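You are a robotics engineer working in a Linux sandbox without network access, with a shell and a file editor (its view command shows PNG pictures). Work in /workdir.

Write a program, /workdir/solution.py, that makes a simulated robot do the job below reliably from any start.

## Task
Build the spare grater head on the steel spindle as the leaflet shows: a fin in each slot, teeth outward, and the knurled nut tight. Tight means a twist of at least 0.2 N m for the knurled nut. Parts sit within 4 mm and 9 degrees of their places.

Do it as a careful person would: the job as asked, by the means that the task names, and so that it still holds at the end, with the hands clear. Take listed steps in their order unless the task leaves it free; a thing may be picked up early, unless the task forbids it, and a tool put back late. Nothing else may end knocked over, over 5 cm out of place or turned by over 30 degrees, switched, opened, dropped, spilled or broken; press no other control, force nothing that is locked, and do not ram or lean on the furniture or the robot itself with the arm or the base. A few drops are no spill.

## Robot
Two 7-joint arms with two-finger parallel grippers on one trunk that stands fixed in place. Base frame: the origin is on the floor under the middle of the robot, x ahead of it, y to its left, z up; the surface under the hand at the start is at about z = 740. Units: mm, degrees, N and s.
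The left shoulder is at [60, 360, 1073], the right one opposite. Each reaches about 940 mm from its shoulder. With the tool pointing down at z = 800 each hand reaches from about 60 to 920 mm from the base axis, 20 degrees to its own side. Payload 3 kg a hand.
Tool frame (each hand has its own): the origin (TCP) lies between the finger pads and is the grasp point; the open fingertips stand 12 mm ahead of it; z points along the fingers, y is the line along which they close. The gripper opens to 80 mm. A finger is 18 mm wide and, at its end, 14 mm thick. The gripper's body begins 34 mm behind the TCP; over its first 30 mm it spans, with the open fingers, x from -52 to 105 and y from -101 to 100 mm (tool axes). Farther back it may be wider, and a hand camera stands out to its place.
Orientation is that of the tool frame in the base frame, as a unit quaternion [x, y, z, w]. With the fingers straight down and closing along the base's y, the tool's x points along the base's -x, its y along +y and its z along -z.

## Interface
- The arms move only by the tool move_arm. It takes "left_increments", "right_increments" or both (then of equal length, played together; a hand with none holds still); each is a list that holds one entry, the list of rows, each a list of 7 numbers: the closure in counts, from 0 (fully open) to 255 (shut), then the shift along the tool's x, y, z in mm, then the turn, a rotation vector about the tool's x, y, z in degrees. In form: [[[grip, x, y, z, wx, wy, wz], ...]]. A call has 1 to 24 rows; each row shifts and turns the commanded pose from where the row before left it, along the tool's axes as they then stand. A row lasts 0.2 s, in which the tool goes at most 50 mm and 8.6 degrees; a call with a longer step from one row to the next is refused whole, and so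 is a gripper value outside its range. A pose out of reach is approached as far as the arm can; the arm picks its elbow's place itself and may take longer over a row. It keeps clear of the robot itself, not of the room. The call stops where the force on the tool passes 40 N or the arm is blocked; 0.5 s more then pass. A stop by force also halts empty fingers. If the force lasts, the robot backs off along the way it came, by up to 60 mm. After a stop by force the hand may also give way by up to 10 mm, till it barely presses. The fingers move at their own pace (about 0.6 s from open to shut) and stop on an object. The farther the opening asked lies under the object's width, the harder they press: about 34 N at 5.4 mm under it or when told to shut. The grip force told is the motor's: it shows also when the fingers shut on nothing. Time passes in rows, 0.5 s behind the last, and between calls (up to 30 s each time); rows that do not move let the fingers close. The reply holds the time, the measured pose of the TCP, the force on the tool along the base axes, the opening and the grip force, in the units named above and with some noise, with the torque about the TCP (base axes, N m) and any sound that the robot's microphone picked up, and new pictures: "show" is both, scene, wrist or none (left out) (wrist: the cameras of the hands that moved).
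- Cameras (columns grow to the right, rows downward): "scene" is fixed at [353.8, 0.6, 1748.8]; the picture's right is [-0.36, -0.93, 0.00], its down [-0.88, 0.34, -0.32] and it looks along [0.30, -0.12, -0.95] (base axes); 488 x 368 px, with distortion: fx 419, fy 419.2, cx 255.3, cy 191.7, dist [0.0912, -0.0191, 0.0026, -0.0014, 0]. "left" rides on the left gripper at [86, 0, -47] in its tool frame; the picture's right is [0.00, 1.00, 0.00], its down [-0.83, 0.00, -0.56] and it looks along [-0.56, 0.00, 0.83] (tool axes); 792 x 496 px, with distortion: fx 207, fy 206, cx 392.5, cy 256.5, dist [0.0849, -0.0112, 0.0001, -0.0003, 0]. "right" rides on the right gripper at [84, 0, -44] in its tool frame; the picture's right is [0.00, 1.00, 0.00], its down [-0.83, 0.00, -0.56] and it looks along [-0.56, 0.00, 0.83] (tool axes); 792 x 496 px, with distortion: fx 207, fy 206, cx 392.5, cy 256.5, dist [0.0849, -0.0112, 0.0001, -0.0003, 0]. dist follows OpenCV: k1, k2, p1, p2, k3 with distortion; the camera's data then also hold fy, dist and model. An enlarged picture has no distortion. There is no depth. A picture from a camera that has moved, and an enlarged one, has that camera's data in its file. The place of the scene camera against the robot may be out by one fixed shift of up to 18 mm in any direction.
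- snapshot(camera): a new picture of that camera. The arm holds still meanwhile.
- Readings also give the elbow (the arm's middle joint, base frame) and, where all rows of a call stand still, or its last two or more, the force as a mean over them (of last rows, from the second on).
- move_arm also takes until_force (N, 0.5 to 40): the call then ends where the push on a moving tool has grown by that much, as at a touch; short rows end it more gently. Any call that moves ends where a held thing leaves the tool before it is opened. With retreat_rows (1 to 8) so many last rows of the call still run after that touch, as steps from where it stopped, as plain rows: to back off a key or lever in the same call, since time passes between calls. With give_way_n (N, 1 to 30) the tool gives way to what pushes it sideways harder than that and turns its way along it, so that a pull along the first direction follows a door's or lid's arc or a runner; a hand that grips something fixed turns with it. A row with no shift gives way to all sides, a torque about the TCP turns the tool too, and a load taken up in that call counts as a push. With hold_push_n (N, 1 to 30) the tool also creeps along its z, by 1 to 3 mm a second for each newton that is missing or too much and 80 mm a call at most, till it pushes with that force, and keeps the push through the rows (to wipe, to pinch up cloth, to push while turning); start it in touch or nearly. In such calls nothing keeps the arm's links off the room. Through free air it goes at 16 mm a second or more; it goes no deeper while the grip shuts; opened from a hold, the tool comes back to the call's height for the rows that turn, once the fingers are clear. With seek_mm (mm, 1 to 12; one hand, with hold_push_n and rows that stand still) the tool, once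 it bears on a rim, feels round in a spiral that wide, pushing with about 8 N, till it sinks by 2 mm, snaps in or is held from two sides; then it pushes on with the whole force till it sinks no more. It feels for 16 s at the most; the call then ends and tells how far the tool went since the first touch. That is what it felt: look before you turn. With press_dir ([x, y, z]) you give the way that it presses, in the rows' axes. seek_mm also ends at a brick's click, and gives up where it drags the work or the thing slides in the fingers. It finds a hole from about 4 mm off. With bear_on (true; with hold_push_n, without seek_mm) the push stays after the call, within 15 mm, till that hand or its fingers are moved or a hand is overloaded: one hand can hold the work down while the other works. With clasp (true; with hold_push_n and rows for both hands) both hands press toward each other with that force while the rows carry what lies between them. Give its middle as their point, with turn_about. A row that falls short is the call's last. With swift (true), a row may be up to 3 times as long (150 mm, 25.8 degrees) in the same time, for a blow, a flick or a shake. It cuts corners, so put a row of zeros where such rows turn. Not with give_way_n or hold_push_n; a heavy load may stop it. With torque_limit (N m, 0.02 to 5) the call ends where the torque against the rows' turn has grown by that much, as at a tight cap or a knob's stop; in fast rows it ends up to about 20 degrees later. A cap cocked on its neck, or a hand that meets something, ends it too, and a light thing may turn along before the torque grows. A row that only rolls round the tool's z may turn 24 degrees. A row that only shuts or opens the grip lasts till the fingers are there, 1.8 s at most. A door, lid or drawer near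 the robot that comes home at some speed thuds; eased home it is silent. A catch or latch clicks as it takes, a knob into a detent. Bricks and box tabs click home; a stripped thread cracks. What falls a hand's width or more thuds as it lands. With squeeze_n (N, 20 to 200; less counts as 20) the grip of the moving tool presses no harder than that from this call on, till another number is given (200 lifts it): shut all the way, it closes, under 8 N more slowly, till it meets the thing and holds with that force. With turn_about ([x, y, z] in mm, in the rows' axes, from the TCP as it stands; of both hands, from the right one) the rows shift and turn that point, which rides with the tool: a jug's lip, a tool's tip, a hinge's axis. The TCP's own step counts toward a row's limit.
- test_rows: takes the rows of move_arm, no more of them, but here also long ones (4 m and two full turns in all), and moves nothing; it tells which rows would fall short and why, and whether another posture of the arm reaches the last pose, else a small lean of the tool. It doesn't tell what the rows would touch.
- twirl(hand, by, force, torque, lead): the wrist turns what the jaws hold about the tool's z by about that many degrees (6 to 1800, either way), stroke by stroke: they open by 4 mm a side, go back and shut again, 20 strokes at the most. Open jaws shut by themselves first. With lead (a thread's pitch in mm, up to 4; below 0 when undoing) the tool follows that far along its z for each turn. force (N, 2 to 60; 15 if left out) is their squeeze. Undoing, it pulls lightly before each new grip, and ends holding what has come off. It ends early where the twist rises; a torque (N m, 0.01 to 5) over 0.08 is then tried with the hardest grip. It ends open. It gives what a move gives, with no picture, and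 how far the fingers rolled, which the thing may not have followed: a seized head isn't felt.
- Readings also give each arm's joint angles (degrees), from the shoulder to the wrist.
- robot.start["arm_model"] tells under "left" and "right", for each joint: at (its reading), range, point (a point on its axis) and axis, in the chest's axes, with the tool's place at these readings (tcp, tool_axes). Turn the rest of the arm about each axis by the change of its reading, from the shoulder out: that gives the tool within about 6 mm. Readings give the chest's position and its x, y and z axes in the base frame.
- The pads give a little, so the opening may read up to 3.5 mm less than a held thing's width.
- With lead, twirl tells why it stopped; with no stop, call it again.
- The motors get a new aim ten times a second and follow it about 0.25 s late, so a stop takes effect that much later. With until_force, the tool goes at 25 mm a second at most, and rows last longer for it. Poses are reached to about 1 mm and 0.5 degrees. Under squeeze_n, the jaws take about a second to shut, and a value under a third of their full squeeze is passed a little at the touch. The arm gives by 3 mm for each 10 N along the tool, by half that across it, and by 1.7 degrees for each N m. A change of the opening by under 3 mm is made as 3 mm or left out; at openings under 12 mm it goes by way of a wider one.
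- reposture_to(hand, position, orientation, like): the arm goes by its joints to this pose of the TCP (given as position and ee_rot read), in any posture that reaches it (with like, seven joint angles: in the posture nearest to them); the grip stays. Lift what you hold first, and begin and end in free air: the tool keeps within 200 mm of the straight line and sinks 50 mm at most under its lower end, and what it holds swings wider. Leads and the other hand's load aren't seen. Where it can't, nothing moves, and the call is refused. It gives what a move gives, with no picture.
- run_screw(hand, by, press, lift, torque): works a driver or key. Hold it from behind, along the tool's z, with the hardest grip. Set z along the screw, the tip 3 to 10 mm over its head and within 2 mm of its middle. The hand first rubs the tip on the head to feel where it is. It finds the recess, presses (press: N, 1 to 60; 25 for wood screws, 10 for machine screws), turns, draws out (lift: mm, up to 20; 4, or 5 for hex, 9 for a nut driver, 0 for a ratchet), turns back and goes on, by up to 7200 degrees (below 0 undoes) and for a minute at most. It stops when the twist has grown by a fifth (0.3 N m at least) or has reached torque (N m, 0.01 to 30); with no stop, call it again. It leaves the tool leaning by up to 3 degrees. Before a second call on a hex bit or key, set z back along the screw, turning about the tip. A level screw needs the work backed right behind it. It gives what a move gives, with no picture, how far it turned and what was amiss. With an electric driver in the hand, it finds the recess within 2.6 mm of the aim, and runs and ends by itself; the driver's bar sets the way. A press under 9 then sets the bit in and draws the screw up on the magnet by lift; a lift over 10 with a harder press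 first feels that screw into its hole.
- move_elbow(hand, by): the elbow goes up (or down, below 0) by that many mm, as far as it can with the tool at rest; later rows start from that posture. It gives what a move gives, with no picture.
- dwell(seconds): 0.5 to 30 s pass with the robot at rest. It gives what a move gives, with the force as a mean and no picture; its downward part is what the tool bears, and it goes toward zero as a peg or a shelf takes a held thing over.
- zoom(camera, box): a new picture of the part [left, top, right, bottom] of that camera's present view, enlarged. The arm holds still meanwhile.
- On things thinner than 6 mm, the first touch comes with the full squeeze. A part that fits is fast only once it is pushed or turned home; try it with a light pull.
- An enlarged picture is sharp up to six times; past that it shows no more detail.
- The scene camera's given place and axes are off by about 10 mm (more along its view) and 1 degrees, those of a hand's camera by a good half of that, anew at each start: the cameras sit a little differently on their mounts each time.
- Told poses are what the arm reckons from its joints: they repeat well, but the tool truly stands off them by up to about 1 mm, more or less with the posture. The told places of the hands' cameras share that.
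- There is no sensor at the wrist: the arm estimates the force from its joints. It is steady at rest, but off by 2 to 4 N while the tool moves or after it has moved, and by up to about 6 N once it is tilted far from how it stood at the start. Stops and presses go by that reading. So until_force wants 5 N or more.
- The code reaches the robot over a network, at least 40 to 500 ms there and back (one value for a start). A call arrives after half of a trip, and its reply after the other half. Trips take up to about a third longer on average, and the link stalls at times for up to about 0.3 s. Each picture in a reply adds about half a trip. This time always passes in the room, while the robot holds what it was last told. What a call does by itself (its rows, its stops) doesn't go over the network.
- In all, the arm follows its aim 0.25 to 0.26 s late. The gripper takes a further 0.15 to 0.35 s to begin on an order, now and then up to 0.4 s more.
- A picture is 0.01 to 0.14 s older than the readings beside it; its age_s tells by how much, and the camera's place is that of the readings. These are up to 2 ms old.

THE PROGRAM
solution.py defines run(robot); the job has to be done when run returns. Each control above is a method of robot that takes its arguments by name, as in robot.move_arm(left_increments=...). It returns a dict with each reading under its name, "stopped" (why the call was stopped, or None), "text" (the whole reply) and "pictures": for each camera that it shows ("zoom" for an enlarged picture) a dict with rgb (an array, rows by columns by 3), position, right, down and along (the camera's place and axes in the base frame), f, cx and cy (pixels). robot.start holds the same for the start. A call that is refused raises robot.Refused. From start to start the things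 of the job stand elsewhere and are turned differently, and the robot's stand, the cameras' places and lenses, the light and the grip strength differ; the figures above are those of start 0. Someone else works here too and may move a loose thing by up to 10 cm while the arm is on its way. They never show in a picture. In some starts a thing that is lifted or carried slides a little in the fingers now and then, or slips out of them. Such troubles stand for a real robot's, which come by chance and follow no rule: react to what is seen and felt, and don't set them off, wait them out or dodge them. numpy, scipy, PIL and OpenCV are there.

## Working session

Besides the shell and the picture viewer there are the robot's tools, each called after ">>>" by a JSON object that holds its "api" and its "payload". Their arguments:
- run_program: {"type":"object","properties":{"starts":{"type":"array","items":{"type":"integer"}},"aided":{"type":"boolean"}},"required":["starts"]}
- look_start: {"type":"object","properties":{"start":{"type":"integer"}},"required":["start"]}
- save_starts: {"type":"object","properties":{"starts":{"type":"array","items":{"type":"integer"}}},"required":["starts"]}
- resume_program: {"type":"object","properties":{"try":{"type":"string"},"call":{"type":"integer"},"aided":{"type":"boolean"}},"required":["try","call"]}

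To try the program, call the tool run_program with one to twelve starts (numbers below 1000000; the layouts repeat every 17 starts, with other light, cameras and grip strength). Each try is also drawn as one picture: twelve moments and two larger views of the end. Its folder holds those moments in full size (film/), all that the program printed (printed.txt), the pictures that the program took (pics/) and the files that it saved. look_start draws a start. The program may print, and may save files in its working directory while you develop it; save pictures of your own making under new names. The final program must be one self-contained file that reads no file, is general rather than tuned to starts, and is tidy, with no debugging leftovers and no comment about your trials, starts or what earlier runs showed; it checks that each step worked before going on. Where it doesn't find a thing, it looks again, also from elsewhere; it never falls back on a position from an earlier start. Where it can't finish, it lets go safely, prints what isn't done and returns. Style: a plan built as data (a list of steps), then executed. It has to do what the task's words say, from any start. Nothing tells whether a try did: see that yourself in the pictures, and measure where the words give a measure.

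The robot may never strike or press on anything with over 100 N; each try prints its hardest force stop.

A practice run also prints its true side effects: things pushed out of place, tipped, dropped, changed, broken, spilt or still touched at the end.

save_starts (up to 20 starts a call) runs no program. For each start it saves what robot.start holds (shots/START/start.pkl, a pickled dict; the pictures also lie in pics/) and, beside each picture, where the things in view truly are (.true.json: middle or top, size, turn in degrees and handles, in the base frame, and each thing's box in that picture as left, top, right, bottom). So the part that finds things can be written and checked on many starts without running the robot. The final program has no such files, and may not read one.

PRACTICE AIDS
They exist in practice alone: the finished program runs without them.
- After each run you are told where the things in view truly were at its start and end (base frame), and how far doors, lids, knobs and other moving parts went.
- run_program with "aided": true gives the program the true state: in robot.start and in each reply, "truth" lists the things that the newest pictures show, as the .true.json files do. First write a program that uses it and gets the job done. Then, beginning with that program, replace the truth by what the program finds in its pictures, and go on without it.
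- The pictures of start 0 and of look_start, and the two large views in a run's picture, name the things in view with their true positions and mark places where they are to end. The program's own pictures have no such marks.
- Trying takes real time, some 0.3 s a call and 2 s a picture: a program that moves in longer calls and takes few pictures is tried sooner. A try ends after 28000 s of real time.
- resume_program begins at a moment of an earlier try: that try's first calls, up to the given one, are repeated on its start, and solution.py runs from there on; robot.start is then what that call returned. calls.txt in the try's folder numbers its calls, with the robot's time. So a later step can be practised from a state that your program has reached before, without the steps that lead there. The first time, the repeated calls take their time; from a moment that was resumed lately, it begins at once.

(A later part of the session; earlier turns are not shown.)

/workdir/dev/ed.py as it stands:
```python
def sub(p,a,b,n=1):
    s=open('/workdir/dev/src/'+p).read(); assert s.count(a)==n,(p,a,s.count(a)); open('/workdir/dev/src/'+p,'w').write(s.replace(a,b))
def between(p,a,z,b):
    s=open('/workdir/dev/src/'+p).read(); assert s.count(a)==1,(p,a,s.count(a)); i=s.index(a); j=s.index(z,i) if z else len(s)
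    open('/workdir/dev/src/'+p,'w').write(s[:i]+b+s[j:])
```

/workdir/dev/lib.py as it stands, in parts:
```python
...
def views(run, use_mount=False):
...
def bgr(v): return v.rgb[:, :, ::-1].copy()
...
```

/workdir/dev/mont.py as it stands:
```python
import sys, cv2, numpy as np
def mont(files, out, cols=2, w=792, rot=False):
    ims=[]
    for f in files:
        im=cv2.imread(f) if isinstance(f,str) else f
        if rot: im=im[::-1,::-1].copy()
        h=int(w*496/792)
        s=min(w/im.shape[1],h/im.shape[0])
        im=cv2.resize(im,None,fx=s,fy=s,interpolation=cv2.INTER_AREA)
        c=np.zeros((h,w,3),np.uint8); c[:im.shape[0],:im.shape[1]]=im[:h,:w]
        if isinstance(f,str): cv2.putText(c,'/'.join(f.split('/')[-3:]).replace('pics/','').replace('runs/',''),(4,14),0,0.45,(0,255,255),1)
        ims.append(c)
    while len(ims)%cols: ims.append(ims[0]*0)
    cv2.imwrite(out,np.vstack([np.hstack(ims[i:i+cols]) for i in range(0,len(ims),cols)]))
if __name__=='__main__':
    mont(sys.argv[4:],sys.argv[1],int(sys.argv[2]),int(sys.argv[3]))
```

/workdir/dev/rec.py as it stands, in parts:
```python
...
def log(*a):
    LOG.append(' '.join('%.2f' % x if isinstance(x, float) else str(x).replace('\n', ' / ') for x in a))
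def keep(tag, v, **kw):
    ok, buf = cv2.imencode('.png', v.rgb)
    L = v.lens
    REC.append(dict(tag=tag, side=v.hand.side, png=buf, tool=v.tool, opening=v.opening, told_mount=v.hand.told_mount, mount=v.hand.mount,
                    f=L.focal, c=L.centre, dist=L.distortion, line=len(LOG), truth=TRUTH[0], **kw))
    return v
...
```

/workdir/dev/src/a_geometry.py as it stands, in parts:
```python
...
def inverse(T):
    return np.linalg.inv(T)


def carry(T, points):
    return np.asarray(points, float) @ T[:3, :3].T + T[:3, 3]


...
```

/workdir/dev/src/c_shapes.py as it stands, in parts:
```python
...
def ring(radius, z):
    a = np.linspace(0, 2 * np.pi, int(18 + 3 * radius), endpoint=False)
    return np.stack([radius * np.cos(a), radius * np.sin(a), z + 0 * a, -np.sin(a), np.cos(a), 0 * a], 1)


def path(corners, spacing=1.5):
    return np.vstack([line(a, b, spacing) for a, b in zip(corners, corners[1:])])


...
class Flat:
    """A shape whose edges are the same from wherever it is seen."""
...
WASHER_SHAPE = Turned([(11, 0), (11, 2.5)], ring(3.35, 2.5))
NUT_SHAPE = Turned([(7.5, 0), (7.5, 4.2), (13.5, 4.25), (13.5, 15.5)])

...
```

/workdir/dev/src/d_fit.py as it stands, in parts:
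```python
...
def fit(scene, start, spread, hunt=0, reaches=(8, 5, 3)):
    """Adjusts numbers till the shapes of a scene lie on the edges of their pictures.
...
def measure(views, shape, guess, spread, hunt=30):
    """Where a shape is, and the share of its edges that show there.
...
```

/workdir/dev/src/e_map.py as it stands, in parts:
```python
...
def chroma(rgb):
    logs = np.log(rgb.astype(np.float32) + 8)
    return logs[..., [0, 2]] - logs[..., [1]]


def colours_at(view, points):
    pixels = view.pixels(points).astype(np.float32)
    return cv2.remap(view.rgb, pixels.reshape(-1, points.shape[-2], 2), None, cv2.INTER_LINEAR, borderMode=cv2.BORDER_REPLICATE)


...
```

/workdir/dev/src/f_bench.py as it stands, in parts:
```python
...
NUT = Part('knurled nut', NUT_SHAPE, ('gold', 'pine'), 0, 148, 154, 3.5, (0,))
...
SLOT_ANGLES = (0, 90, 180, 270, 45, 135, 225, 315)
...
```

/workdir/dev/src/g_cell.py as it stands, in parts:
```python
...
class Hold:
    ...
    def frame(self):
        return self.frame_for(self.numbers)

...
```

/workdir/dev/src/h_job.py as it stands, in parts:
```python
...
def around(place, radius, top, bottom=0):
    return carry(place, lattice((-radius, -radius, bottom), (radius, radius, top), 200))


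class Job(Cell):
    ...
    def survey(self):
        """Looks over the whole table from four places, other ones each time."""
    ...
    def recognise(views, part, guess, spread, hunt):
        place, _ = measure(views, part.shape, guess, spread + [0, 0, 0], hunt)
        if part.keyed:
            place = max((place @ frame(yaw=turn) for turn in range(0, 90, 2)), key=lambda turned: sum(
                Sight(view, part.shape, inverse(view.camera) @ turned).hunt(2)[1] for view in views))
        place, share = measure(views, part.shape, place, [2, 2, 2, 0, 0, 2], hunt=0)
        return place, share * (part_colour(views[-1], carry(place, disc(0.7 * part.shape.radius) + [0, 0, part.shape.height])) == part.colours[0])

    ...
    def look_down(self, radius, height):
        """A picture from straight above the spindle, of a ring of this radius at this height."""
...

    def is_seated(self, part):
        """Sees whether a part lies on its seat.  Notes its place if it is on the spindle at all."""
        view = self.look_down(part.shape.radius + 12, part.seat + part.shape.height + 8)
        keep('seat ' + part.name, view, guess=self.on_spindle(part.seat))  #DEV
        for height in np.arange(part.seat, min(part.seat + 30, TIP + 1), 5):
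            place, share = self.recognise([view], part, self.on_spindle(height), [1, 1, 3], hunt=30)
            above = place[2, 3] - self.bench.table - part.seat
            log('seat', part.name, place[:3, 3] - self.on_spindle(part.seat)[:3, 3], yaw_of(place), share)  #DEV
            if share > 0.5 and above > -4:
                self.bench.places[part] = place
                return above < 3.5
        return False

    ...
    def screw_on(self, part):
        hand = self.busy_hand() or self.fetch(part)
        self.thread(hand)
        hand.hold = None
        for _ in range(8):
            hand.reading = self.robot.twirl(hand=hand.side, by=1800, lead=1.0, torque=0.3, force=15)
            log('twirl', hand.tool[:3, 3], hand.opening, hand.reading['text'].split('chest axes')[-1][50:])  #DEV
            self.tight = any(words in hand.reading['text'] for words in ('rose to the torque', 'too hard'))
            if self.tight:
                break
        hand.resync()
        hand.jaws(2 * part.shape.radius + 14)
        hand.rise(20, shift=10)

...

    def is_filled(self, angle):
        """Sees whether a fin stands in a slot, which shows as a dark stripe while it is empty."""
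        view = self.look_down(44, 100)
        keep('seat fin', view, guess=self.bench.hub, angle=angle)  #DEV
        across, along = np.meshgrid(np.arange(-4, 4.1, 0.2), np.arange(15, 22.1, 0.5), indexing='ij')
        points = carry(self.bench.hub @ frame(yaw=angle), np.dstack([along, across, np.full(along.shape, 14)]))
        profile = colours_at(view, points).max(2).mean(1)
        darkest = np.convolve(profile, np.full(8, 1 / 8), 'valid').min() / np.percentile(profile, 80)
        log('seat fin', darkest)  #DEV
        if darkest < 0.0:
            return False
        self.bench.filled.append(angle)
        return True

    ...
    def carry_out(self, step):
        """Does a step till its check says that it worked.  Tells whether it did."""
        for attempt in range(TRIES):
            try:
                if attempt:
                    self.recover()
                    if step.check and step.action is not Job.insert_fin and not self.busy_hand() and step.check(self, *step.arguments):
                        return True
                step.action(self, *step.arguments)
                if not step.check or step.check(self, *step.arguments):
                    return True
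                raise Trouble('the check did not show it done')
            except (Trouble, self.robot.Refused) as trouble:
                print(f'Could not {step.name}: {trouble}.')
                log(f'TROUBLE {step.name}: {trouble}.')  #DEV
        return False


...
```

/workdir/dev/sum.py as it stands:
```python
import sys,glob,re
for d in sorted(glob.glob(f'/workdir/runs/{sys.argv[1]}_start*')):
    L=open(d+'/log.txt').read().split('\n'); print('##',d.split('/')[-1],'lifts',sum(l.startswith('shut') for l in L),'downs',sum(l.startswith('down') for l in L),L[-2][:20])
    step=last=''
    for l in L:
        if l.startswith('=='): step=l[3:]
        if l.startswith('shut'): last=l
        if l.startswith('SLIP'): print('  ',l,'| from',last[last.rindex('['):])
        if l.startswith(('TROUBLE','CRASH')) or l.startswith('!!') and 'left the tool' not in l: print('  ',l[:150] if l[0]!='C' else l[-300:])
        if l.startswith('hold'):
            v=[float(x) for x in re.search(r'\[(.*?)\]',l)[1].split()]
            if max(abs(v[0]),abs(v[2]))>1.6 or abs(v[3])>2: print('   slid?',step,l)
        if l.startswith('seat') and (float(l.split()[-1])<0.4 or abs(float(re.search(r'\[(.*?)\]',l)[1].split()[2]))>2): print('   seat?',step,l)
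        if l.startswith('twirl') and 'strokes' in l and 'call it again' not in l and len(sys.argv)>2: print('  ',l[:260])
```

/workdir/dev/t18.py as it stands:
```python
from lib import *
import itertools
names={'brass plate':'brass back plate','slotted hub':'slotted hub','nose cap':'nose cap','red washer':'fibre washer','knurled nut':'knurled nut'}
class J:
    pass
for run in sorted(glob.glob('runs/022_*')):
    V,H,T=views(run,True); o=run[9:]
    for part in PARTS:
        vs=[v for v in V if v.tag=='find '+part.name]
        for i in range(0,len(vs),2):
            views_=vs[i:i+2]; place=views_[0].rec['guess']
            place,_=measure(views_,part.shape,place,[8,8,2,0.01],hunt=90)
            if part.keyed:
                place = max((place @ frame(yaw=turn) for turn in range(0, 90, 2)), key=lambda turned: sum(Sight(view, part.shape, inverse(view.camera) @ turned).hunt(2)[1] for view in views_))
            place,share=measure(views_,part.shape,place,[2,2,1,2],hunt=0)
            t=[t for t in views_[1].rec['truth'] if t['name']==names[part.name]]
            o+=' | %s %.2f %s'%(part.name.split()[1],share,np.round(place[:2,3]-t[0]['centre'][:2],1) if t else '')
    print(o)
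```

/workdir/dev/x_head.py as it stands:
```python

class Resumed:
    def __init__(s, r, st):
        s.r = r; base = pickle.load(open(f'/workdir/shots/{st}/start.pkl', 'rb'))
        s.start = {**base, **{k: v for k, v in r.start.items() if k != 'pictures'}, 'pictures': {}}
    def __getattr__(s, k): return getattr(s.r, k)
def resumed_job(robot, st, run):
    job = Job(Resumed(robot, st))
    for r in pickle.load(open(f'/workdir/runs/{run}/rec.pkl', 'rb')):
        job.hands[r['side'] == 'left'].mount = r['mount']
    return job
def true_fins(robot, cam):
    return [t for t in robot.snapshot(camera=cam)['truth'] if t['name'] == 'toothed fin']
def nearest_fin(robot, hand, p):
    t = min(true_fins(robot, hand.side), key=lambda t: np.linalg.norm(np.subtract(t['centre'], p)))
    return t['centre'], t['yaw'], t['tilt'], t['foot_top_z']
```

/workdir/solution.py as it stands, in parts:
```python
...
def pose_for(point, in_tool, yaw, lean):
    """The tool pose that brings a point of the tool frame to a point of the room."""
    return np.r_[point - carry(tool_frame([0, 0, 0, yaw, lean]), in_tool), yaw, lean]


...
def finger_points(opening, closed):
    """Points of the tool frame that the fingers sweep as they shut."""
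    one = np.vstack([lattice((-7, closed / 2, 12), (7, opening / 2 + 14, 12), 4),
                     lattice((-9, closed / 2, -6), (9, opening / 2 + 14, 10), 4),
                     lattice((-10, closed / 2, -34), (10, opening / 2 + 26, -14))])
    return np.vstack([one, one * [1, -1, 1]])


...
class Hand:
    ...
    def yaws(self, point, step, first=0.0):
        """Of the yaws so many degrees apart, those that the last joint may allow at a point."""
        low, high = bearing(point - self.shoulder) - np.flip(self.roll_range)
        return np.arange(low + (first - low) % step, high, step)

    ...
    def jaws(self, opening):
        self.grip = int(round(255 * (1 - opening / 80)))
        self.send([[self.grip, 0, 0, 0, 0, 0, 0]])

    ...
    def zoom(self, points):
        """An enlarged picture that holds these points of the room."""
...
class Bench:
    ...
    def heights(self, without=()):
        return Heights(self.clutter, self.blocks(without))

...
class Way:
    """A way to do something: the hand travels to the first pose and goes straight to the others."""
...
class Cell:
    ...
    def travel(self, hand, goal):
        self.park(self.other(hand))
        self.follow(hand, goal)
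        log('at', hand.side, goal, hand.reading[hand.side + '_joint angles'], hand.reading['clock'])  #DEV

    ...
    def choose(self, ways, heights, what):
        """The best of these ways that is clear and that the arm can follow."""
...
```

```bash
cd /workdir; python3 - <<'E'
import pickle,glob
for r in sorted(glob.glob('runs/025_*')+glob.glob('runs/022_start1[2345]')+['runs/018_start7','runs/015_start1']):
    R=pickle.load(open(r+'/rec.pkl','rb')); o=r[5:]
    for e in R:
        if e['tag'] in ('seat nose cap','seat red washer','seat knurled nut','tip knurled nut') and e.get('truth'):
            d={t['name']:t for t in e['truth']}
            o+=' | %s sp %s hub %s'%(e['tag'][:12],*[round(d[n]['yaw'],1) if n in d else None for n in ('steel spindle','slotted hub')])
    print(o)
print([t for t in R[-1]['truth'] if t['name'] in('steel spindle','knurled nut')] if R[-1].get('truth') else None)
E
grep -h "^twirl\|TROUBLE\|SLIP" runs/025_start*/log.txt | cut -c1-200
```

```text
015_start1
018_start7 | seat nose ca sp -90.0 hub 90.0 | seat red was sp -90.0 hub 90.0 | tip knurled  sp -90.0 hub 90.0 | tip knurled  sp -90.0 hub 90.0 | seat knurled sp -96.0 hub 84.0
022_start12 | seat nose ca sp -90.0 hub 0.0 | seat red was sp -90.0 hub 0.0 | tip knurled  sp -90.0 hub 0.0 | tip knurled  sp -90.0 hub 0.0 | tip knurled  sp -90.0 hub 0.0 | tip knurled  sp -90.0 hub 0.0 | seat knurled sp -96.0 hub -6.0
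022_start13 | seat nose ca sp -90.0 hub 1.0 | seat red was sp -90.0 hub 1.0 | tip knurled  sp -90.0 hub 1.0 | tip knurled  sp -90.0 hub 1.0 | seat knurled sp -96.0 hub -10.0
022_start14 | seat nose ca sp -90.0 hub -179.0 | seat red was sp -90.0 hub -179.0 | tip knurled  sp -90.0 hub -179.0 | tip knurled  sp -90.0 hub -179.0 | seat knurled sp -96.0 hub 169.0
022_start15 | seat nose ca sp -90.0 hub -90.0 | seat red was sp -90.0 hub -90.0 | tip knurled  sp -90.0 hub -90.0 | tip knurled  sp -90.0 hub -90.0 | seat knurled sp -96.0 hub -96.0
025_start20 | seat nose ca sp -90.0 hub 180.0 | seat red was sp -90.0 hub 180.0 | tip knurled  sp -90.0 hub 180.0 | tip knurled  sp -90.0 hub 180.0 | seat knurled sp -96.0 hub 172.0
025_start33 | seat nose ca sp -90.0 hub 180.0 | seat red was sp -90.0 hub 180.0 | tip knurled  sp -90.0 hub 180.0 | tip knurled  sp -90.0 hub 180.0 | seat knurled sp -96.0 hub 169.0
[{'name': 'knurled nut', 'centre': [785.0, -45.0, 898.0], 'size': [27.0, 27.0, 20.0], 'yaw': -97.0, 'tilt': 0, 'foot_top_z': [889.0, 908.0]}, {'name': 'steel spindle', 'centre': [785.0, -45.0, 825.0], 'size': [24.0, 24.0, 146.0], 'yaw': -96.0, 'tilt': 0, 'foot_top_z': [752.0, 898.0]}]
twirl [734.9 -95.4 910. ] 41.30 0]] / fingers rolled: 1010.0 / strokes: 7
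twirl [734.7 -95.8 909.1] 41.30 0]] / fingers rolled: 890.0 / strokes: 6
twirl [734.9 -95.9 909.3] 41.10 0]] / fingers rolled: 900.0 / strokes: 6
twirl [735.3 -95.9 908.9] 41.60 0]] / fingers rolled: 304.0 / strokes: 4 / stopped: the twist at the wrist rose to the torque asked for
twirl [784.7 -45.3 907.5] 41.00 0]] / fingers rolled: 1020.0 / strokes: 7
twirl [784.9 -45.6 905.7] 41.00 0]] / fingers rolled: 890.0 / strokes: 6
twirl [784.9 -44.9 904.2] 40.60 0]] / fingers rolled: 720.0 / strokes: 7
twirl [784.5 -45.7 903.5] 41.70 0]] / fingers rolled: 409.0 / strokes: 7
twirl [785.  -45.3 903.5] 41.00 0]] / fingers rolled: 840.0 / strokes: 6
twirl [785.  -45.2 904.1] 39.80 0]] / fingers rolled: 900.0 / strokes: 6
twirl [785.1 -45.7 903.7] 40.20 0]] / fingers rolled: 900.0 / strokes: 6
twirl [785.2 -44.8 903.7] 41.00 0]] / fingers rolled: 399.0 / strokes: 6 / stopped: the twist at the wrist rose to the torque asked for
```

```bash
cd /workdir; sed -i "s/if l.startswith('seat') and/if l.startswith('seat') and '[' in l and/; s/\[2\]))>2): print/[2])-1.5)>2): print/" dev/sum.py; python3 - <<'E'
import sys; sys.path.insert(0,'dev')
from lib import *
ims=[]
for r in ('025_start20','025_start33'):
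    V,H,T=views('runs/'+r,True)
    vs=[v for v in V if v.tag=='seat fin']
    for k,v in enumerate(vs):
        o=[]
        for angle in SLOT_ANGLES:
            across, along = np.meshgrid(np.arange(-4, 4.1, 0.2), np.arange(15, 22.1, 0.5), indexing='ij')
            points = carry(v.rec['guess'] @ frame(yaw=angle), np.dstack([along, across, np.full(along.shape, 14)]))
            profile = colours_at(v, points).max(2).mean(1)
            o.append(np.convolve(profile, np.full(8, 1 / 8), 'valid').min() / np.percentile(profile, 80))
        print(r,k,np.array(o[:k+1]),np.array(o[k+1:]))
    ims+=[bgr(vs[4]),bgr(vs[7]),bgr([v for v in V if v.tag=='seat knurled nut'][-1])]
mont(ims,'tmp/m.png',3,520)
E
```

```text
025_start20 0 [0.57] [0.54 0.59 0.58 0.58 0.62 0.58 0.63]
025_start20 1 [0.62 0.63] [0.6  0.56 0.63 0.59 0.56 0.61]
025_start20 2 [0.22 0.42 0.57] [0.43 0.58 0.51 0.48 0.53]
025_start20 3 [0.6  0.35 0.64 0.44] [0.56 0.59 0.5  0.59]
025_start20 4 [0.41 0.43 0.72 0.58 0.57] [0.55 0.53 0.68]
025_start20 5 [0.32 0.38 0.6  0.35 0.28 0.41] [0.49 0.55]
025_start20 6 [0.39 0.34 0.76 0.51 0.53 0.32 0.45] [0.67]
025_start20 7 [0.48 0.33 0.47 0.52 0.5  0.41 0.6  0.63] []
025_start33 0 [0.62] [0.69 0.74 0.74 0.73 0.73 0.74 0.78]
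025_start33 1 [0.57 0.54] [0.72 0.74 0.82 0.73 0.76 0.76]
025_start33 2 [0.55 0.58 0.54] [0.76 0.81 0.66 0.71 0.82]
025_start33 3 [0.64 0.62 0.45 0.87] [0.77 0.73 0.8  0.82]
025_start33 4 [0.59 0.56 0.57 0.71 0.66] [0.77 0.77 0.78]
025_start33 5 [0.51 0.43 0.48 0.45 0.54 0.69] [0.71 0.81]
025_start33 6 [0.61 0.66 0.72 0.59 0.76 0.44 0.74] [0.82]
025_start33 7 [0.63 0.75 0.5  0.6  0.65 0.47 0.65 0.58] []
```

View /workdir/tmp/m.png

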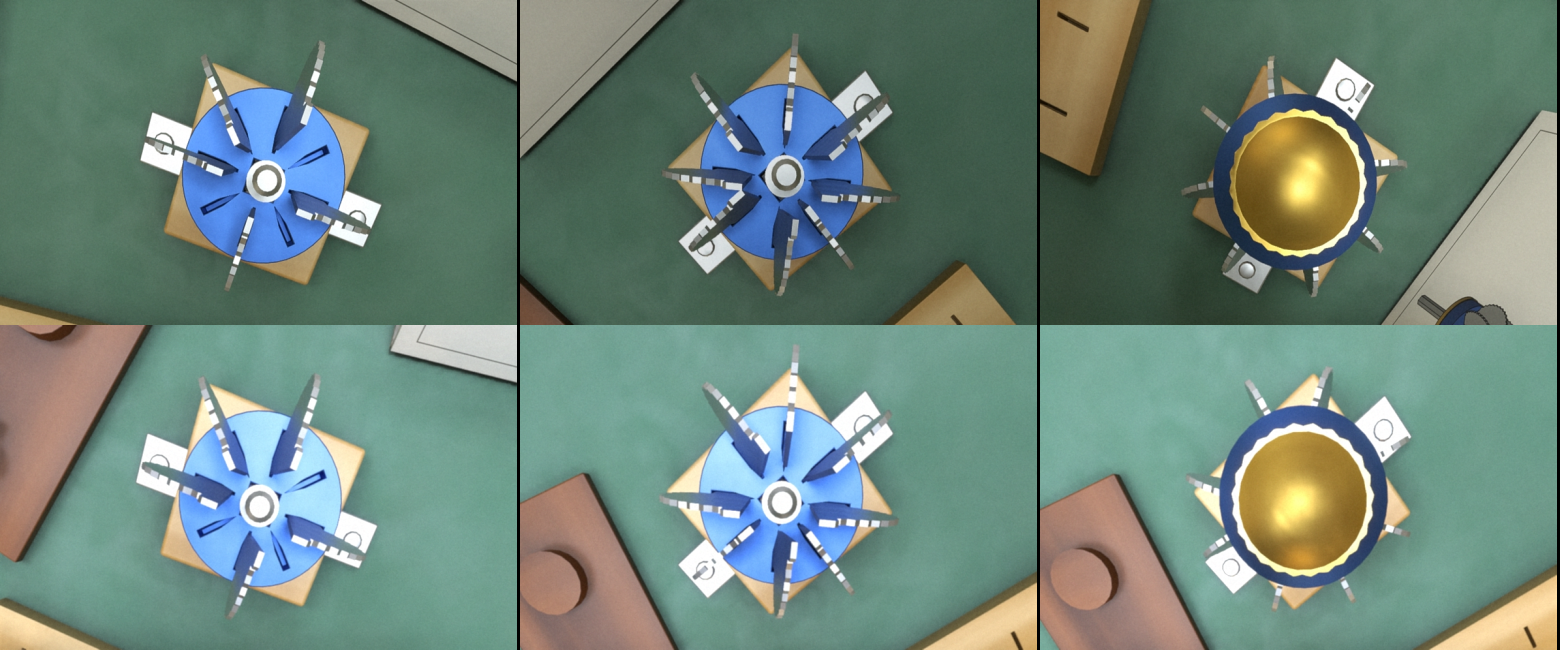

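```bash
cd /workdir/dev; python3 - <<'E'
from ed import *
between('h_job.py','    def is_filled(','        self.bench.filled.append(angle)','''    def is_filled(self, angle):
        """Sees whether a fin stands in a slot: from above, its rim is a grey spoke on the blue hub."""
        view = self.look_down(44, 100)
        keep('seat fin', view, guess=self.bench.hub, angle=angle)  #DEV
        along, across = np.meshgrid(np.arange(16, 25.1, 0.5), np.arange(-6, 6.1, 0.3), indexing='ij')
        points = carry(self.bench.hub @ frame(yaw=angle), np.dstack([along, across, np.full(along.shape, 14)]))
        blueness = np.diff(chroma(colours_at(view, points)))[..., 0]
        spoke = np.mean(blueness.min(1) < 0.45 * np.median(blueness))
        log('seat fin', spoke)  #DEV
        if spoke < 0.5:
            return False
''')
sub('h_job.py'," and step.action is not Job.insert_fin","")
sub('h_job.py',"for _ in range(8):","for _ in range(16):")
sub('h_job.py',"return above < 3.5","return above < 4.5")
E
cd ..; python3 - <<'E'
import sys; sys.path.insert(0,'dev')
from lib import *
for r in ('025_start20','025_start33'):
    V,H,T=views('runs/'+r,True)
    vs=[v for v in V if v.tag=='seat fin']
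    for k,v in enumerate(vs):
        o=[]
        for angle in SLOT_ANGLES:
            along, across = np.meshgrid(np.arange(16, 25.1, 0.5), np.arange(-6, 6.1, 0.3), indexing='ij')
            points = carry(v.rec['guess'] @ frame(yaw=angle), np.dstack([along, across, np.full(along.shape, 14)]))
            b = np.diff(chroma(colours_at(v, points)))[..., 0]
            o.append(np.median(b.min(1))/np.median(b))
        print(k,'%.2f %.2f'%(max(o[:k+1]),min(o[k+1:]+[9])),end=' | ')
    v=[v for v in V if v.tag=='seat knurled nut'][-1]; g=v.rec['guess']
    p,s=measure([v],Flat(ring(20.5,-8.1)),g,[2,2,3,0,0,0],30); print('\ncap',p[:3,3]-g[:3,3],s)
    for r0 in (12.2,13.3):
        n,s=fit(lambda n:[(v,Flat(ring(r0,15.5)),inverse(v.camera)@p@frame(n))],[0,0,0],[1,1,3],reaches=(4,3,3)); print(r0,n,s)
E
```

```text
0 0.00 0.84 | 1 0.00 0.83 | 2 0.02 0.85 | 3 0.03 0.85 | 4 0.65 0.87 | 5 0.11 0.82 | 6 0.46 0.83 | 7 0.05 9.00 | 
cap [ 0.28 -1.41  0.58] 1.0
12.2 [0.19 0.28 1.79] 1.0
13.3 [0.2  0.27 2.12] 0.7894736842105263
0 0.02 0.82 | 1 0.00 0.75 | 2 0.03 0.78 | 3 0.05 0.86 | 4 0.09 0.85 | 5 0.21 0.80 | 6 0.03 0.86 | 7 0.09 9.00 | 
cap [-0.59 -1.94  0.99] 1.0
12.2 [-0.08  0.3   1.67] 1.0
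13.3 [-0.09  0.31  2.6 ] 0.7368421052631579
```

```bash
cd /workdir/dev; python3 - <<'E'
from ed import *
sub('h_job.py',"np.arange(16, 25.1, 0.5), np.arange(-6, 6.1, 0.3)","np.arange(18, 24.1, 0.5), np.arange(-8, 8.1, 0.3)")
sub('h_job.py',"""        spoke = np.mean(blueness.min(1) < 0.45 * np.median(blueness))
        log('seat fin', spoke)  #DEV
        if spoke < 0.5:
""","""        log('seat fin', np.median(blueness.min(1)) / np.median(blueness))  #DEV
        if np.median(blueness.min(1)) > 0.5 * np.median(blueness):
""")
sub('c_shapes.py',"(13.5, 4.25), (13.5, 15.5)])","(13.5, 4.25), (13.5, 15.5)], ring(12.4, 15.55))")
E
cd ..; export OMP_NUM_THREADS=1; python3 - <<'E'
import sys; sys.path.insert(0,'dev')
from lib import *
for r in ('025_start20','025_start33'):
    V,H,T=views('runs/'+r,True)
    vs=[v for v in V if v.tag=='seat fin']
    for k,v in enumerate(vs):
        o=[]
        for angle in SLOT_ANGLES:
            along, across = np.meshgrid(np.arange(18, 24.1, 0.5), np.arange(-8, 8.1, 0.3), indexing='ij')
            points = carry(v.rec['guess'] @ frame(yaw=angle), np.dstack([along, across, np.full(along.shape, 14)]))
            b = np.diff(chroma(colours_at(v, points)))[..., 0]
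            o.append(np.median(b.min(1))/np.median(b))
        print(k,'%.2f %.2f'%(max(o[:k+1]),min(o[k+1:]+[9])),end=' | ')
    v=[v for v in V if v.tag=='seat knurled nut'][-1]; g=v.rec['guess']; v.hand.table_tint=np.array([-.45,-.1])
    print()
    for h in (0,5,10):
        p,s=Job.recognise([v],NUT,g@frame((0,0,h)),[1,1,3],30); print(h,p[:3,3]-g[:3,3],s)
E
python3 dev/t18.py 2>&1 | tail -1; sed -i 's/place,_=measure(views_,part.shape,place,\[8,8,2,0.01\],hunt=90)/place,_=measure(views_,part.shape,place,[8,8,2,0,0,0],hunt=90)/; s/\[2,2,1,2\]/[2,2,2,0,0,2]/; s/for part in PARTS:/for part in PARTS[4:]:/; s/022_\*/02[25]_*/' dev/t18.py; python3 dev/t18.py
```

```text
0 -0.02 0.84 | 1 -0.04 0.84 | 2 -0.02 0.86 | 3 0.00 0.86 | 4 0.60 0.87 | 5 0.07 0.82 | 6 0.06 0.84 | 7 0.05 9.00 | 
0 [ 0.49 -1.12  0.88] 0.8495575221238938
5 [ 0.29 -0.53  4.72] 0.4336283185840708
10 [-0.86 -0.62 10.16] 0.34513274336283184
0 0.03 0.81 | 1 0.03 0.73 | 2 0.03 0.74 | 3 0.06 0.83 | 4 0.10 0.85 | 5 0.07 0.76 | 6 0.04 0.85 | 7 0.04 9.00 | 
0 [-0.68 -1.64  1.32] 0.7699115044247787
5 [-0.68 -1.64  1.32] 0.7699115044247787
10 [ 0.56 -1.21 10.04] 0.34513274336283184
ValueError: cannot reshape array of size 1 into shape (3)
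start12 | nut 0.82 [ 0.  -0.8] | nut 0.77 [ 0.4 -0.7] | nut 0.88 [-0.5 -2.1]
start13 | nut 0.72 [-0.1  0.9]
start14 | nut 0.89 [ 0.4 -0.2]
start15 | nut 0.79 [-1.   0.2]
start16
start3
start20 | nut 0.84 [ 0.2 -0.2]
start33 | nut 0.86 [ 0.1 -1.9]
```

```bash
cd /workdir; cat > dev/t21.py <<'E'
from lib import *
F,E=[],[]
for r in sorted(glob.glob('runs/0%s_*'%sys.argv[1])):
    V,H,T=views(r,True)
    for v in [v for v in V if v.tag=='seat fin']:
        fins=[t['centre'] for t in v.rec['truth'] if t['name']=='toothed fin']
        for angle in SLOT_ANGLES:
            along, across = np.meshgrid(np.arange(18, 23.1, 0.5), np.arange(-7, 7.1, 0.25), indexing='ij')
            G=v.rec['guess'] @ frame(yaw=angle)
            rgb = colours_at(v, carry(G, np.dstack([along, across, np.full(along.shape, 14)])))
            b = np.diff(chroma(rgb))[..., 0]; green=rgb[...,1].astype(float)
            grey=np.median(b.min(1))/np.median(b); dark=np.median((green<0.7*np.percentile(green,85)).sum(1))*0.25
            (F if any(np.linalg.norm(carry(G,(23,0,32))-c)<7 for c in fins) else E).append((grey,dark))
F,E=np.array(F),np.array(E); print(len(F),len(E),'empty: grey min',E[:,0].min(),'dark max',np.sort(E[:,1])[-5:]); print('filled, not grey:',F[F[:,0]>0.3].tolist())
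E
python3 dev/t21.py 25
```

```text
72 56 empty: grey min 0.7350088357925415 dark max [2.75 2.75 3.   3.   3.  ]
filled, not grey: [[0.6254396438598633, 7.25], [0.3570181429386139, 7.0]]
```

```bash
cd /workdir/dev; python3 - <<'E'
from ed import *
between('h_job.py','    def is_filled(','        self.bench.filled.append(angle)','''    def is_filled(self, angle):
        """Sees whether a fin stands in a slot: from above it shows its grey rim on the blue hub, or a dark face."""
        view = self.look_down(44, 100)
        keep('seat fin', view, guess=self.bench.hub, angle=angle)  #DEV
        along, across = np.meshgrid(np.arange(18, 23.1, 0.5), np.arange(-7, 7.1, 0.25), indexing='ij')
        rgb = colours_at(view, carry(self.bench.hub @ frame(yaw=angle), np.dstack([along, across, np.full(along.shape, 14)])))
        blueness, light = np.diff(chroma(rgb))[..., 0], rgb[..., 1]
        rim = np.median(blueness.min(1)) < 0.5 * np.median(blueness)
        face = np.median(np.mean(light < 0.7 * np.percentile(light, 85), axis=1)) > 0.35
        log('seat fin', rim, face)  #DEV
        if not (rim or face):
            return False
''')
E
cat x_pinch.py; grep FIN ../runs/019_start16/log.txt ../runs/019_start7/log.txt | cut -c1-120; ls ../shots; tail -8 ../runs/021_start16/log.txt | cut -c1-200
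```

```text
def _run(robot):
    job = resumed_job(robot, 16, '019_start16'); job.survey()
    for hand, c, lean, push, across, under in ((job.hands[1], (444, 55, 741), 0, 8, True, 2), (job.hands[1], (569, -43, 741), 0, 8, False, 2),
                                        (job.hands[0], (642, -90, 755), 30, 8, True, 2), (job.hands[0], (536, -139, 741), 12, 8, True, 2)):
        side = hand.side
        job.travel(hand, np.r_[c[:2], 900, 0, 0])
        c, yaw, tilt, _ = nearest_fin(robot, hand, c); c = np.array(c)
        y = wrap(yaw + 90 * across + (10 if side == 'left' else -20), 180) - (10 if side == 'left' else -20); width = 25.8 if across else 56
        pose = pose_for(np.r_[c[:2], c[2] + 8], (-7 * (lean > 0), 0, 12), y, lean)
        hand.jaws(width + 8); job.travel(hand, raised(pose, 20)); hand.settle(pose)
        hand.sink(20, shift=1)
        log('touch', lean, hand.tool[:3, 3], hand.reading[side + '_wrist_force'])
        down = [float(v) for v in -hand.tool[2, :3]]
        hand.send([[hand.grip, 0, 0, 0, 0, 0, 0]] * 6, hold_push_n=push, press_dir=down)
        log('  shut pressed', hand.tool[:3, 3], hand.reading[side + '_wrist_force'])
        keep('pinch', hand.zoom(around(hand.tool, 35, 20, -10)))
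        hand.grip = int(round(255 * (1 - (width - under) / 80)))
        hand.send([[hand.grip, 0, 0, 0, 0, 0, 0]] * 8, hold_push_n=push, press_dir=down, squeeze_n=20)
        log('  shut', hand.opening, hand.reading[side + '_gripper_force'], hand.tool[:3, 3], hand.reading[side + '_wrist_force'])
        hand.resync()
        try: h = hand.move(raised(hand.pose, 30), 5)
        except Trouble as t: h = str(t); hand.resync()
        log('  lifted', h, hand.opening, nearest_fin(robot, hand, c))
        keep('pinch', hand.zoom(around(hand.tool, 35, 20, -10)))
        hand.move(raised(hand.pose, -28), 5); hand.jaws(width + 10); hand.rise(60)
../runs/019_start16/log.txt:FIN [444.0, 55.0, 741.0] -172.00 90 [740.0, 741.0]
../runs/019_start16/log.txt:FIN [569.0, -43.0, 741.0] 83.00 90 [740.0, 741.0]
../runs/019_start16/log.txt:FIN [536.0, -139.0, 741.0] -169.00 90 [740.0, 741.0]
../runs/019_start16/log.txt:FIN [642.0, -90.0, 755.0] 174.00 90 [754.0, 755.0]
../runs/019_start16/log.txt:FIN [531.0, -181.0, 753.0] -129.00 84 [737.0, 769.0]
../runs/019_start16/log.txt:FIN [634.0, -166.0, 755.0] 173.00 90 [754.0, 755.0]
../runs/019_start16/log.txt:FIN [609.0, -77.0, 741.0] 172.00 90 [740.0, 741.0]
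../runs/019_start16/log.txt:FIN [626.0, -212.0, 772.0] 175.00 5 [743.0, 801.0]
../runs/019_start7/log.txt:FIN [487.0, 52.0, 747.0] 102.00 108 [735.0, 759.0]
../runs/019_start7/log.txt:FIN [490.0, 4.0, 753.0] -163.00 84 [737.0, 769.0]
../runs/019_start7/log.txt:FIN [538.0, -152.0, 741.0] 169.00 90 [740.0, 741.0]
../runs/019_start7/log.txt:FIN [474.0, -78.0, 753.0] 176.00 74 [733.0, 774.0]
../runs/019_start7/log.txt:FIN [575.0, -53.0, 755.0] 157.00 90 [754.0, 755.0]
../runs/019_start7/log.txt:FIN [556.0, -199.0, 748.0] 104.00 110 [734.0, 762.0]
../runs/019_start7/log.txt:FIN [591.0, -186.0, 756.0] -165.00 89 [754.0, 758.0]
../runs/019_start7/log.txt:FIN [606.0, -169.0, 755.0] 156.00 90 [754.0, 755.0]
0
1
10
11
12
13
14
15
16
2
3
4
5
6
7
8
9
elbow -62.94 -31.32
at right [641.99 -90.06 796.89  84.    30.  ] [28.1, 48.1, 3.6, 86.6, -28.6, 67.4, -36.9] 482.70
   settle [-0.11  0.04 -0.11]
touch 30 [642.4 -89.8 769.1] [2.0, 0.0, 0.3]
  shut pressed [642.4 -89.8 769. ] [0.9, 0.9, 5.9]
!! call 94 stopped in row 1 (right hand): the held thing left the tool; the commanded pose is now the measured one {} 001, 1.0]] / stopped in row 1 (right hand): the held thing left the tool; the comm
CRASH Traceback (most recent call last): /   File "solution.py", line 1363, in run /     try: _run(Spy(robot)) /          ~~~~^^^^^^^^^^^^ /   File "solution.py", line 1402, in _run /     hand.send([[
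cpu 9.48
```

```bash
cd /workdir/dev; python3 - <<'E'
from ed import *
sub('h_job.py',"""    def is_seated(self, part):""","""    def look_at(self, point, radius):
        \"\"\"Two pictures of a place on the table, from above and a little to either side.\"\"\"
        ways = [Way(hand, [pose_for(point + carry(frame(yaw=yaw), (-50, side, height)), hand.mount[:3, 3], yaw, 0) for side in (-35, 35)],
                    finger_points(80, 0), height)
                for hand in self.hands for height in (150, 190, 240) for yaw in hand.yaws(point, 30)]
        way = self.choose(ways, self.bench.heights(), 'a view of the table')
        way.hand.jaws(80)
        views = []
        for pose in way.poses:
            self.travel(way.hand, pose)
            views.append(way.hand.zoom(around(frame(point), radius, 20)))
            keep('look at', views[-1], guess=point)  #DEV
        return views

    def is_seated(self, part):""")
E
cat > x_look.py <<'E'

def _run(robot):
    st = 16 if robot.start['clock'] != CLOCK7 else 7
    job = resumed_job(robot, st, '019_start%d' % st); job.survey()
    rng = np.random.default_rng(1)
    for l in open('/workdir/runs/019_start%d/log.txt' % st):
        if l.startswith('FIN'):
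            c = np.array(eval(l[4:l.index(']') + 1])); c[2] = 740; c[:2] += rng.normal(0, 5, 2)
            try: job.look_at(c, 48)
            except Trouble as t: log('T', t)
E
cd ..; sed -n '268p' runs/019_start7/calls.txt; sed -n '254p' runs/019_start16/calls.txt; sed -i "s/st = 16 if robot.start\['clock'\] != CLOCK7 else 7/st = 16/" dev/x_look.py; cat dev/src/*.py dev/rec.py dev/x_head.py dev/x_look.py > solution.py
```

```text
268 329.5 s snapshot
254 345.5 s snapshot
```

>>> {"api": "resume_program", "payload": {"try": "019_start16", "call": 254, "aided": true}}

```text
start 16: the program ran to its end; ended at 454 s after 87 calls; force stops 0; side effects: none; picture: runs/026_start16/film.png
truly, at the start (base frame, mm): brass back plate middle [831.0, 70.0, 760.0], turned -18.0 degrees; slotted hub middle [767.0, -222.0, 747.0], turned 175.0 degrees; toothed fin middle [658.0, 53.0, 772.0], turned 174.0 degrees; toothed fin middle [654.0, 15.0, 772.0], turned 174.0 degrees; toothed fin middle [650.0, -22.0, 772.0], turned 174.0 degrees; toothed fin middle [646.0, -60.0, 772.0], turned 174.0 degrees; toothed fin middle [642.0, -98.0, 772.0], turned 174.0 degrees; toothed fin middle [637.0, -136.0, 772.0], turned 174.0 degrees; toothed fin middle [633.0, -173.0, 772.0], turned 174.0 degrees; toothed fin middle [629.0, -211.0, 772.0], turned 174.0 degrees; nose cap middle [822.0, -146.0, 749.0], turned 66.0 degrees; fibre washer middle [760.0, 93.0, 759.0], turned -18.0 degrees; knurled nut middle [562.0, -97.0, 750.0], turned 38.0 degrees; perforated sleeve middle [695.0, 285.0, 769.0], turned 0.0 degrees; steel spindle middle [785.0, -45.0, 825.0], turned -90.0 degrees; fin holder middle [650.0, -80.0, 747.0], turned -96.0 degrees
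truly, at the end (base frame, mm): brass back plate middle [831.0, 70.0, 760.0], turned -18.0 degrees; slotted hub middle [767.0, -222.0, 747.0], turned 175.0 degrees; toothed fin middle [444.0, 55.0, 741.0], turned -172.0 degrees; toothed fin middle [569.0, -43.0, 741.0], turned 83.0 degrees; toothed fin middle [536.0, -139.0, 741.0], turned -169.0 degrees; toothed fin middle [642.0, -90.0, 755.0], turned 174.0 degrees; toothed fin middle [531.0, -181.0, 753.0], turned -129.0 degrees; toothed fin middle [634.0, -166.0, 755.0], turned 173.0 degrees; toothed fin middle [609.0, -77.0, 741.0], turned 172.0 degrees; toothed fin middle [626.0, -212.0, 772.0], turned 175.0 degrees; nose cap middle [822.0, -146.0, 749.0], turned 66.0 degrees; fibre washer middle [760.0, 93.0, 759.0], turned -18.0 degrees; knurled nut middle [562.0, -97.0, 750.0], turned 38.0 degrees; fin holder middle [650.0, -81.0, 747.0], turned -96.0 degrees; steel spindle middle [785.0, -45.0, 825.0], turned -90.0 degrees; head leaflet middle [992.0, -272.0, 873.0], turned -81.0 degrees
```

```bash
cd /workdir; sed -i "s/    st = 16$/    st = 7/" dev/x_look.py; cat dev/src/*.py dev/rec.py dev/x_head.py dev/x_look.py > solution.py
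```

```text
(no output)
```

>>> {"api": "resume_program", "payload": {"try": "019_start7", "call": 268, "aided": true}}

```text
start 7: the program ran to its end; ended at 426 s after 85 calls; force stops 0; side effects: none; picture: runs/027_start7/film.png
truly, at the start (base frame, mm): brass back plate middle [819.0, 17.0, 760.0], turned 3.0 degrees; slotted hub middle [687.0, -353.0, 747.0], turned 97.0 degrees; toothed fin middle [528.0, 63.0, 772.0], turned -166.0 degrees; toothed fin middle [537.0, 26.0, 772.0], turned -166.0 degrees; toothed fin middle [547.0, -11.0, 772.0], turned -166.0 degrees; toothed fin middle [556.0, -48.0, 772.0], turned -166.0 degrees; toothed fin middle [565.0, -85.0, 772.0], turned -166.0 degrees; toothed fin middle [575.0, -122.0, 772.0], turned -166.0 degrees; toothed fin middle [584.0, -158.0, 772.0], turned -166.0 degrees; toothed fin middle [593.0, -195.0, 772.0], turned -166.0 degrees; nose cap middle [775.0, -236.0, 749.0], turned -135.0 degrees; fibre washer middle [745.0, 14.0, 759.0], turned 3.0 degrees; knurled nut middle [600.0, -269.0, 750.0], turned -121.0 degrees; perforated sleeve middle [645.0, 235.0, 769.0], turned 0.0 degrees; steel cup middle [605.0, 345.0, 757.0], turned 0.0 degrees; drain disc middle [775.0, 190.0, 755.0], turned 0.0 degrees
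truly, at the end (base frame, mm): brass back plate middle [819.0, 17.0, 760.0], turned 3.0 degrees; slotted hub middle [687.0, -353.0, 747.0], turned 97.0 degrees; toothed fin middle [487.0, 52.0, 747.0], turned 102.0 degrees; toothed fin middle [490.0, 4.0, 753.0], turned -163.0 degrees; toothed fin middle [538.0, -152.0, 741.0], turned 169.0 degrees; toothed fin middle [474.0, -78.0, 753.0], turned 176.0 degrees; toothed fin middle [575.0, -53.0, 755.0], turned 157.0 degrees; toothed fin middle [556.0, -199.0, 748.0], turned 104.0 degrees; toothed fin middle [591.0, -186.0, 756.0], turned -165.0 degrees; toothed fin middle [606.0, -169.0, 755.0], turned 156.0 degrees; nose cap middle [775.0, -236.0, 749.0], turned -135.0 degrees; fibre washer middle [745.0, 14.0, 759.0], turned 3.0 degrees; knurled nut middle [600.0, -269.0, 750.0], turned -121.0 degrees; steel spindle middle [735.0, -95.0, 825.0], turned -90.0 degrees; fin holder middle [567.0, -63.0, 747.0], turned -76.0 degrees; washer rest middle [785.0, 16.0, 749.0], turned -87.0 degrees
```

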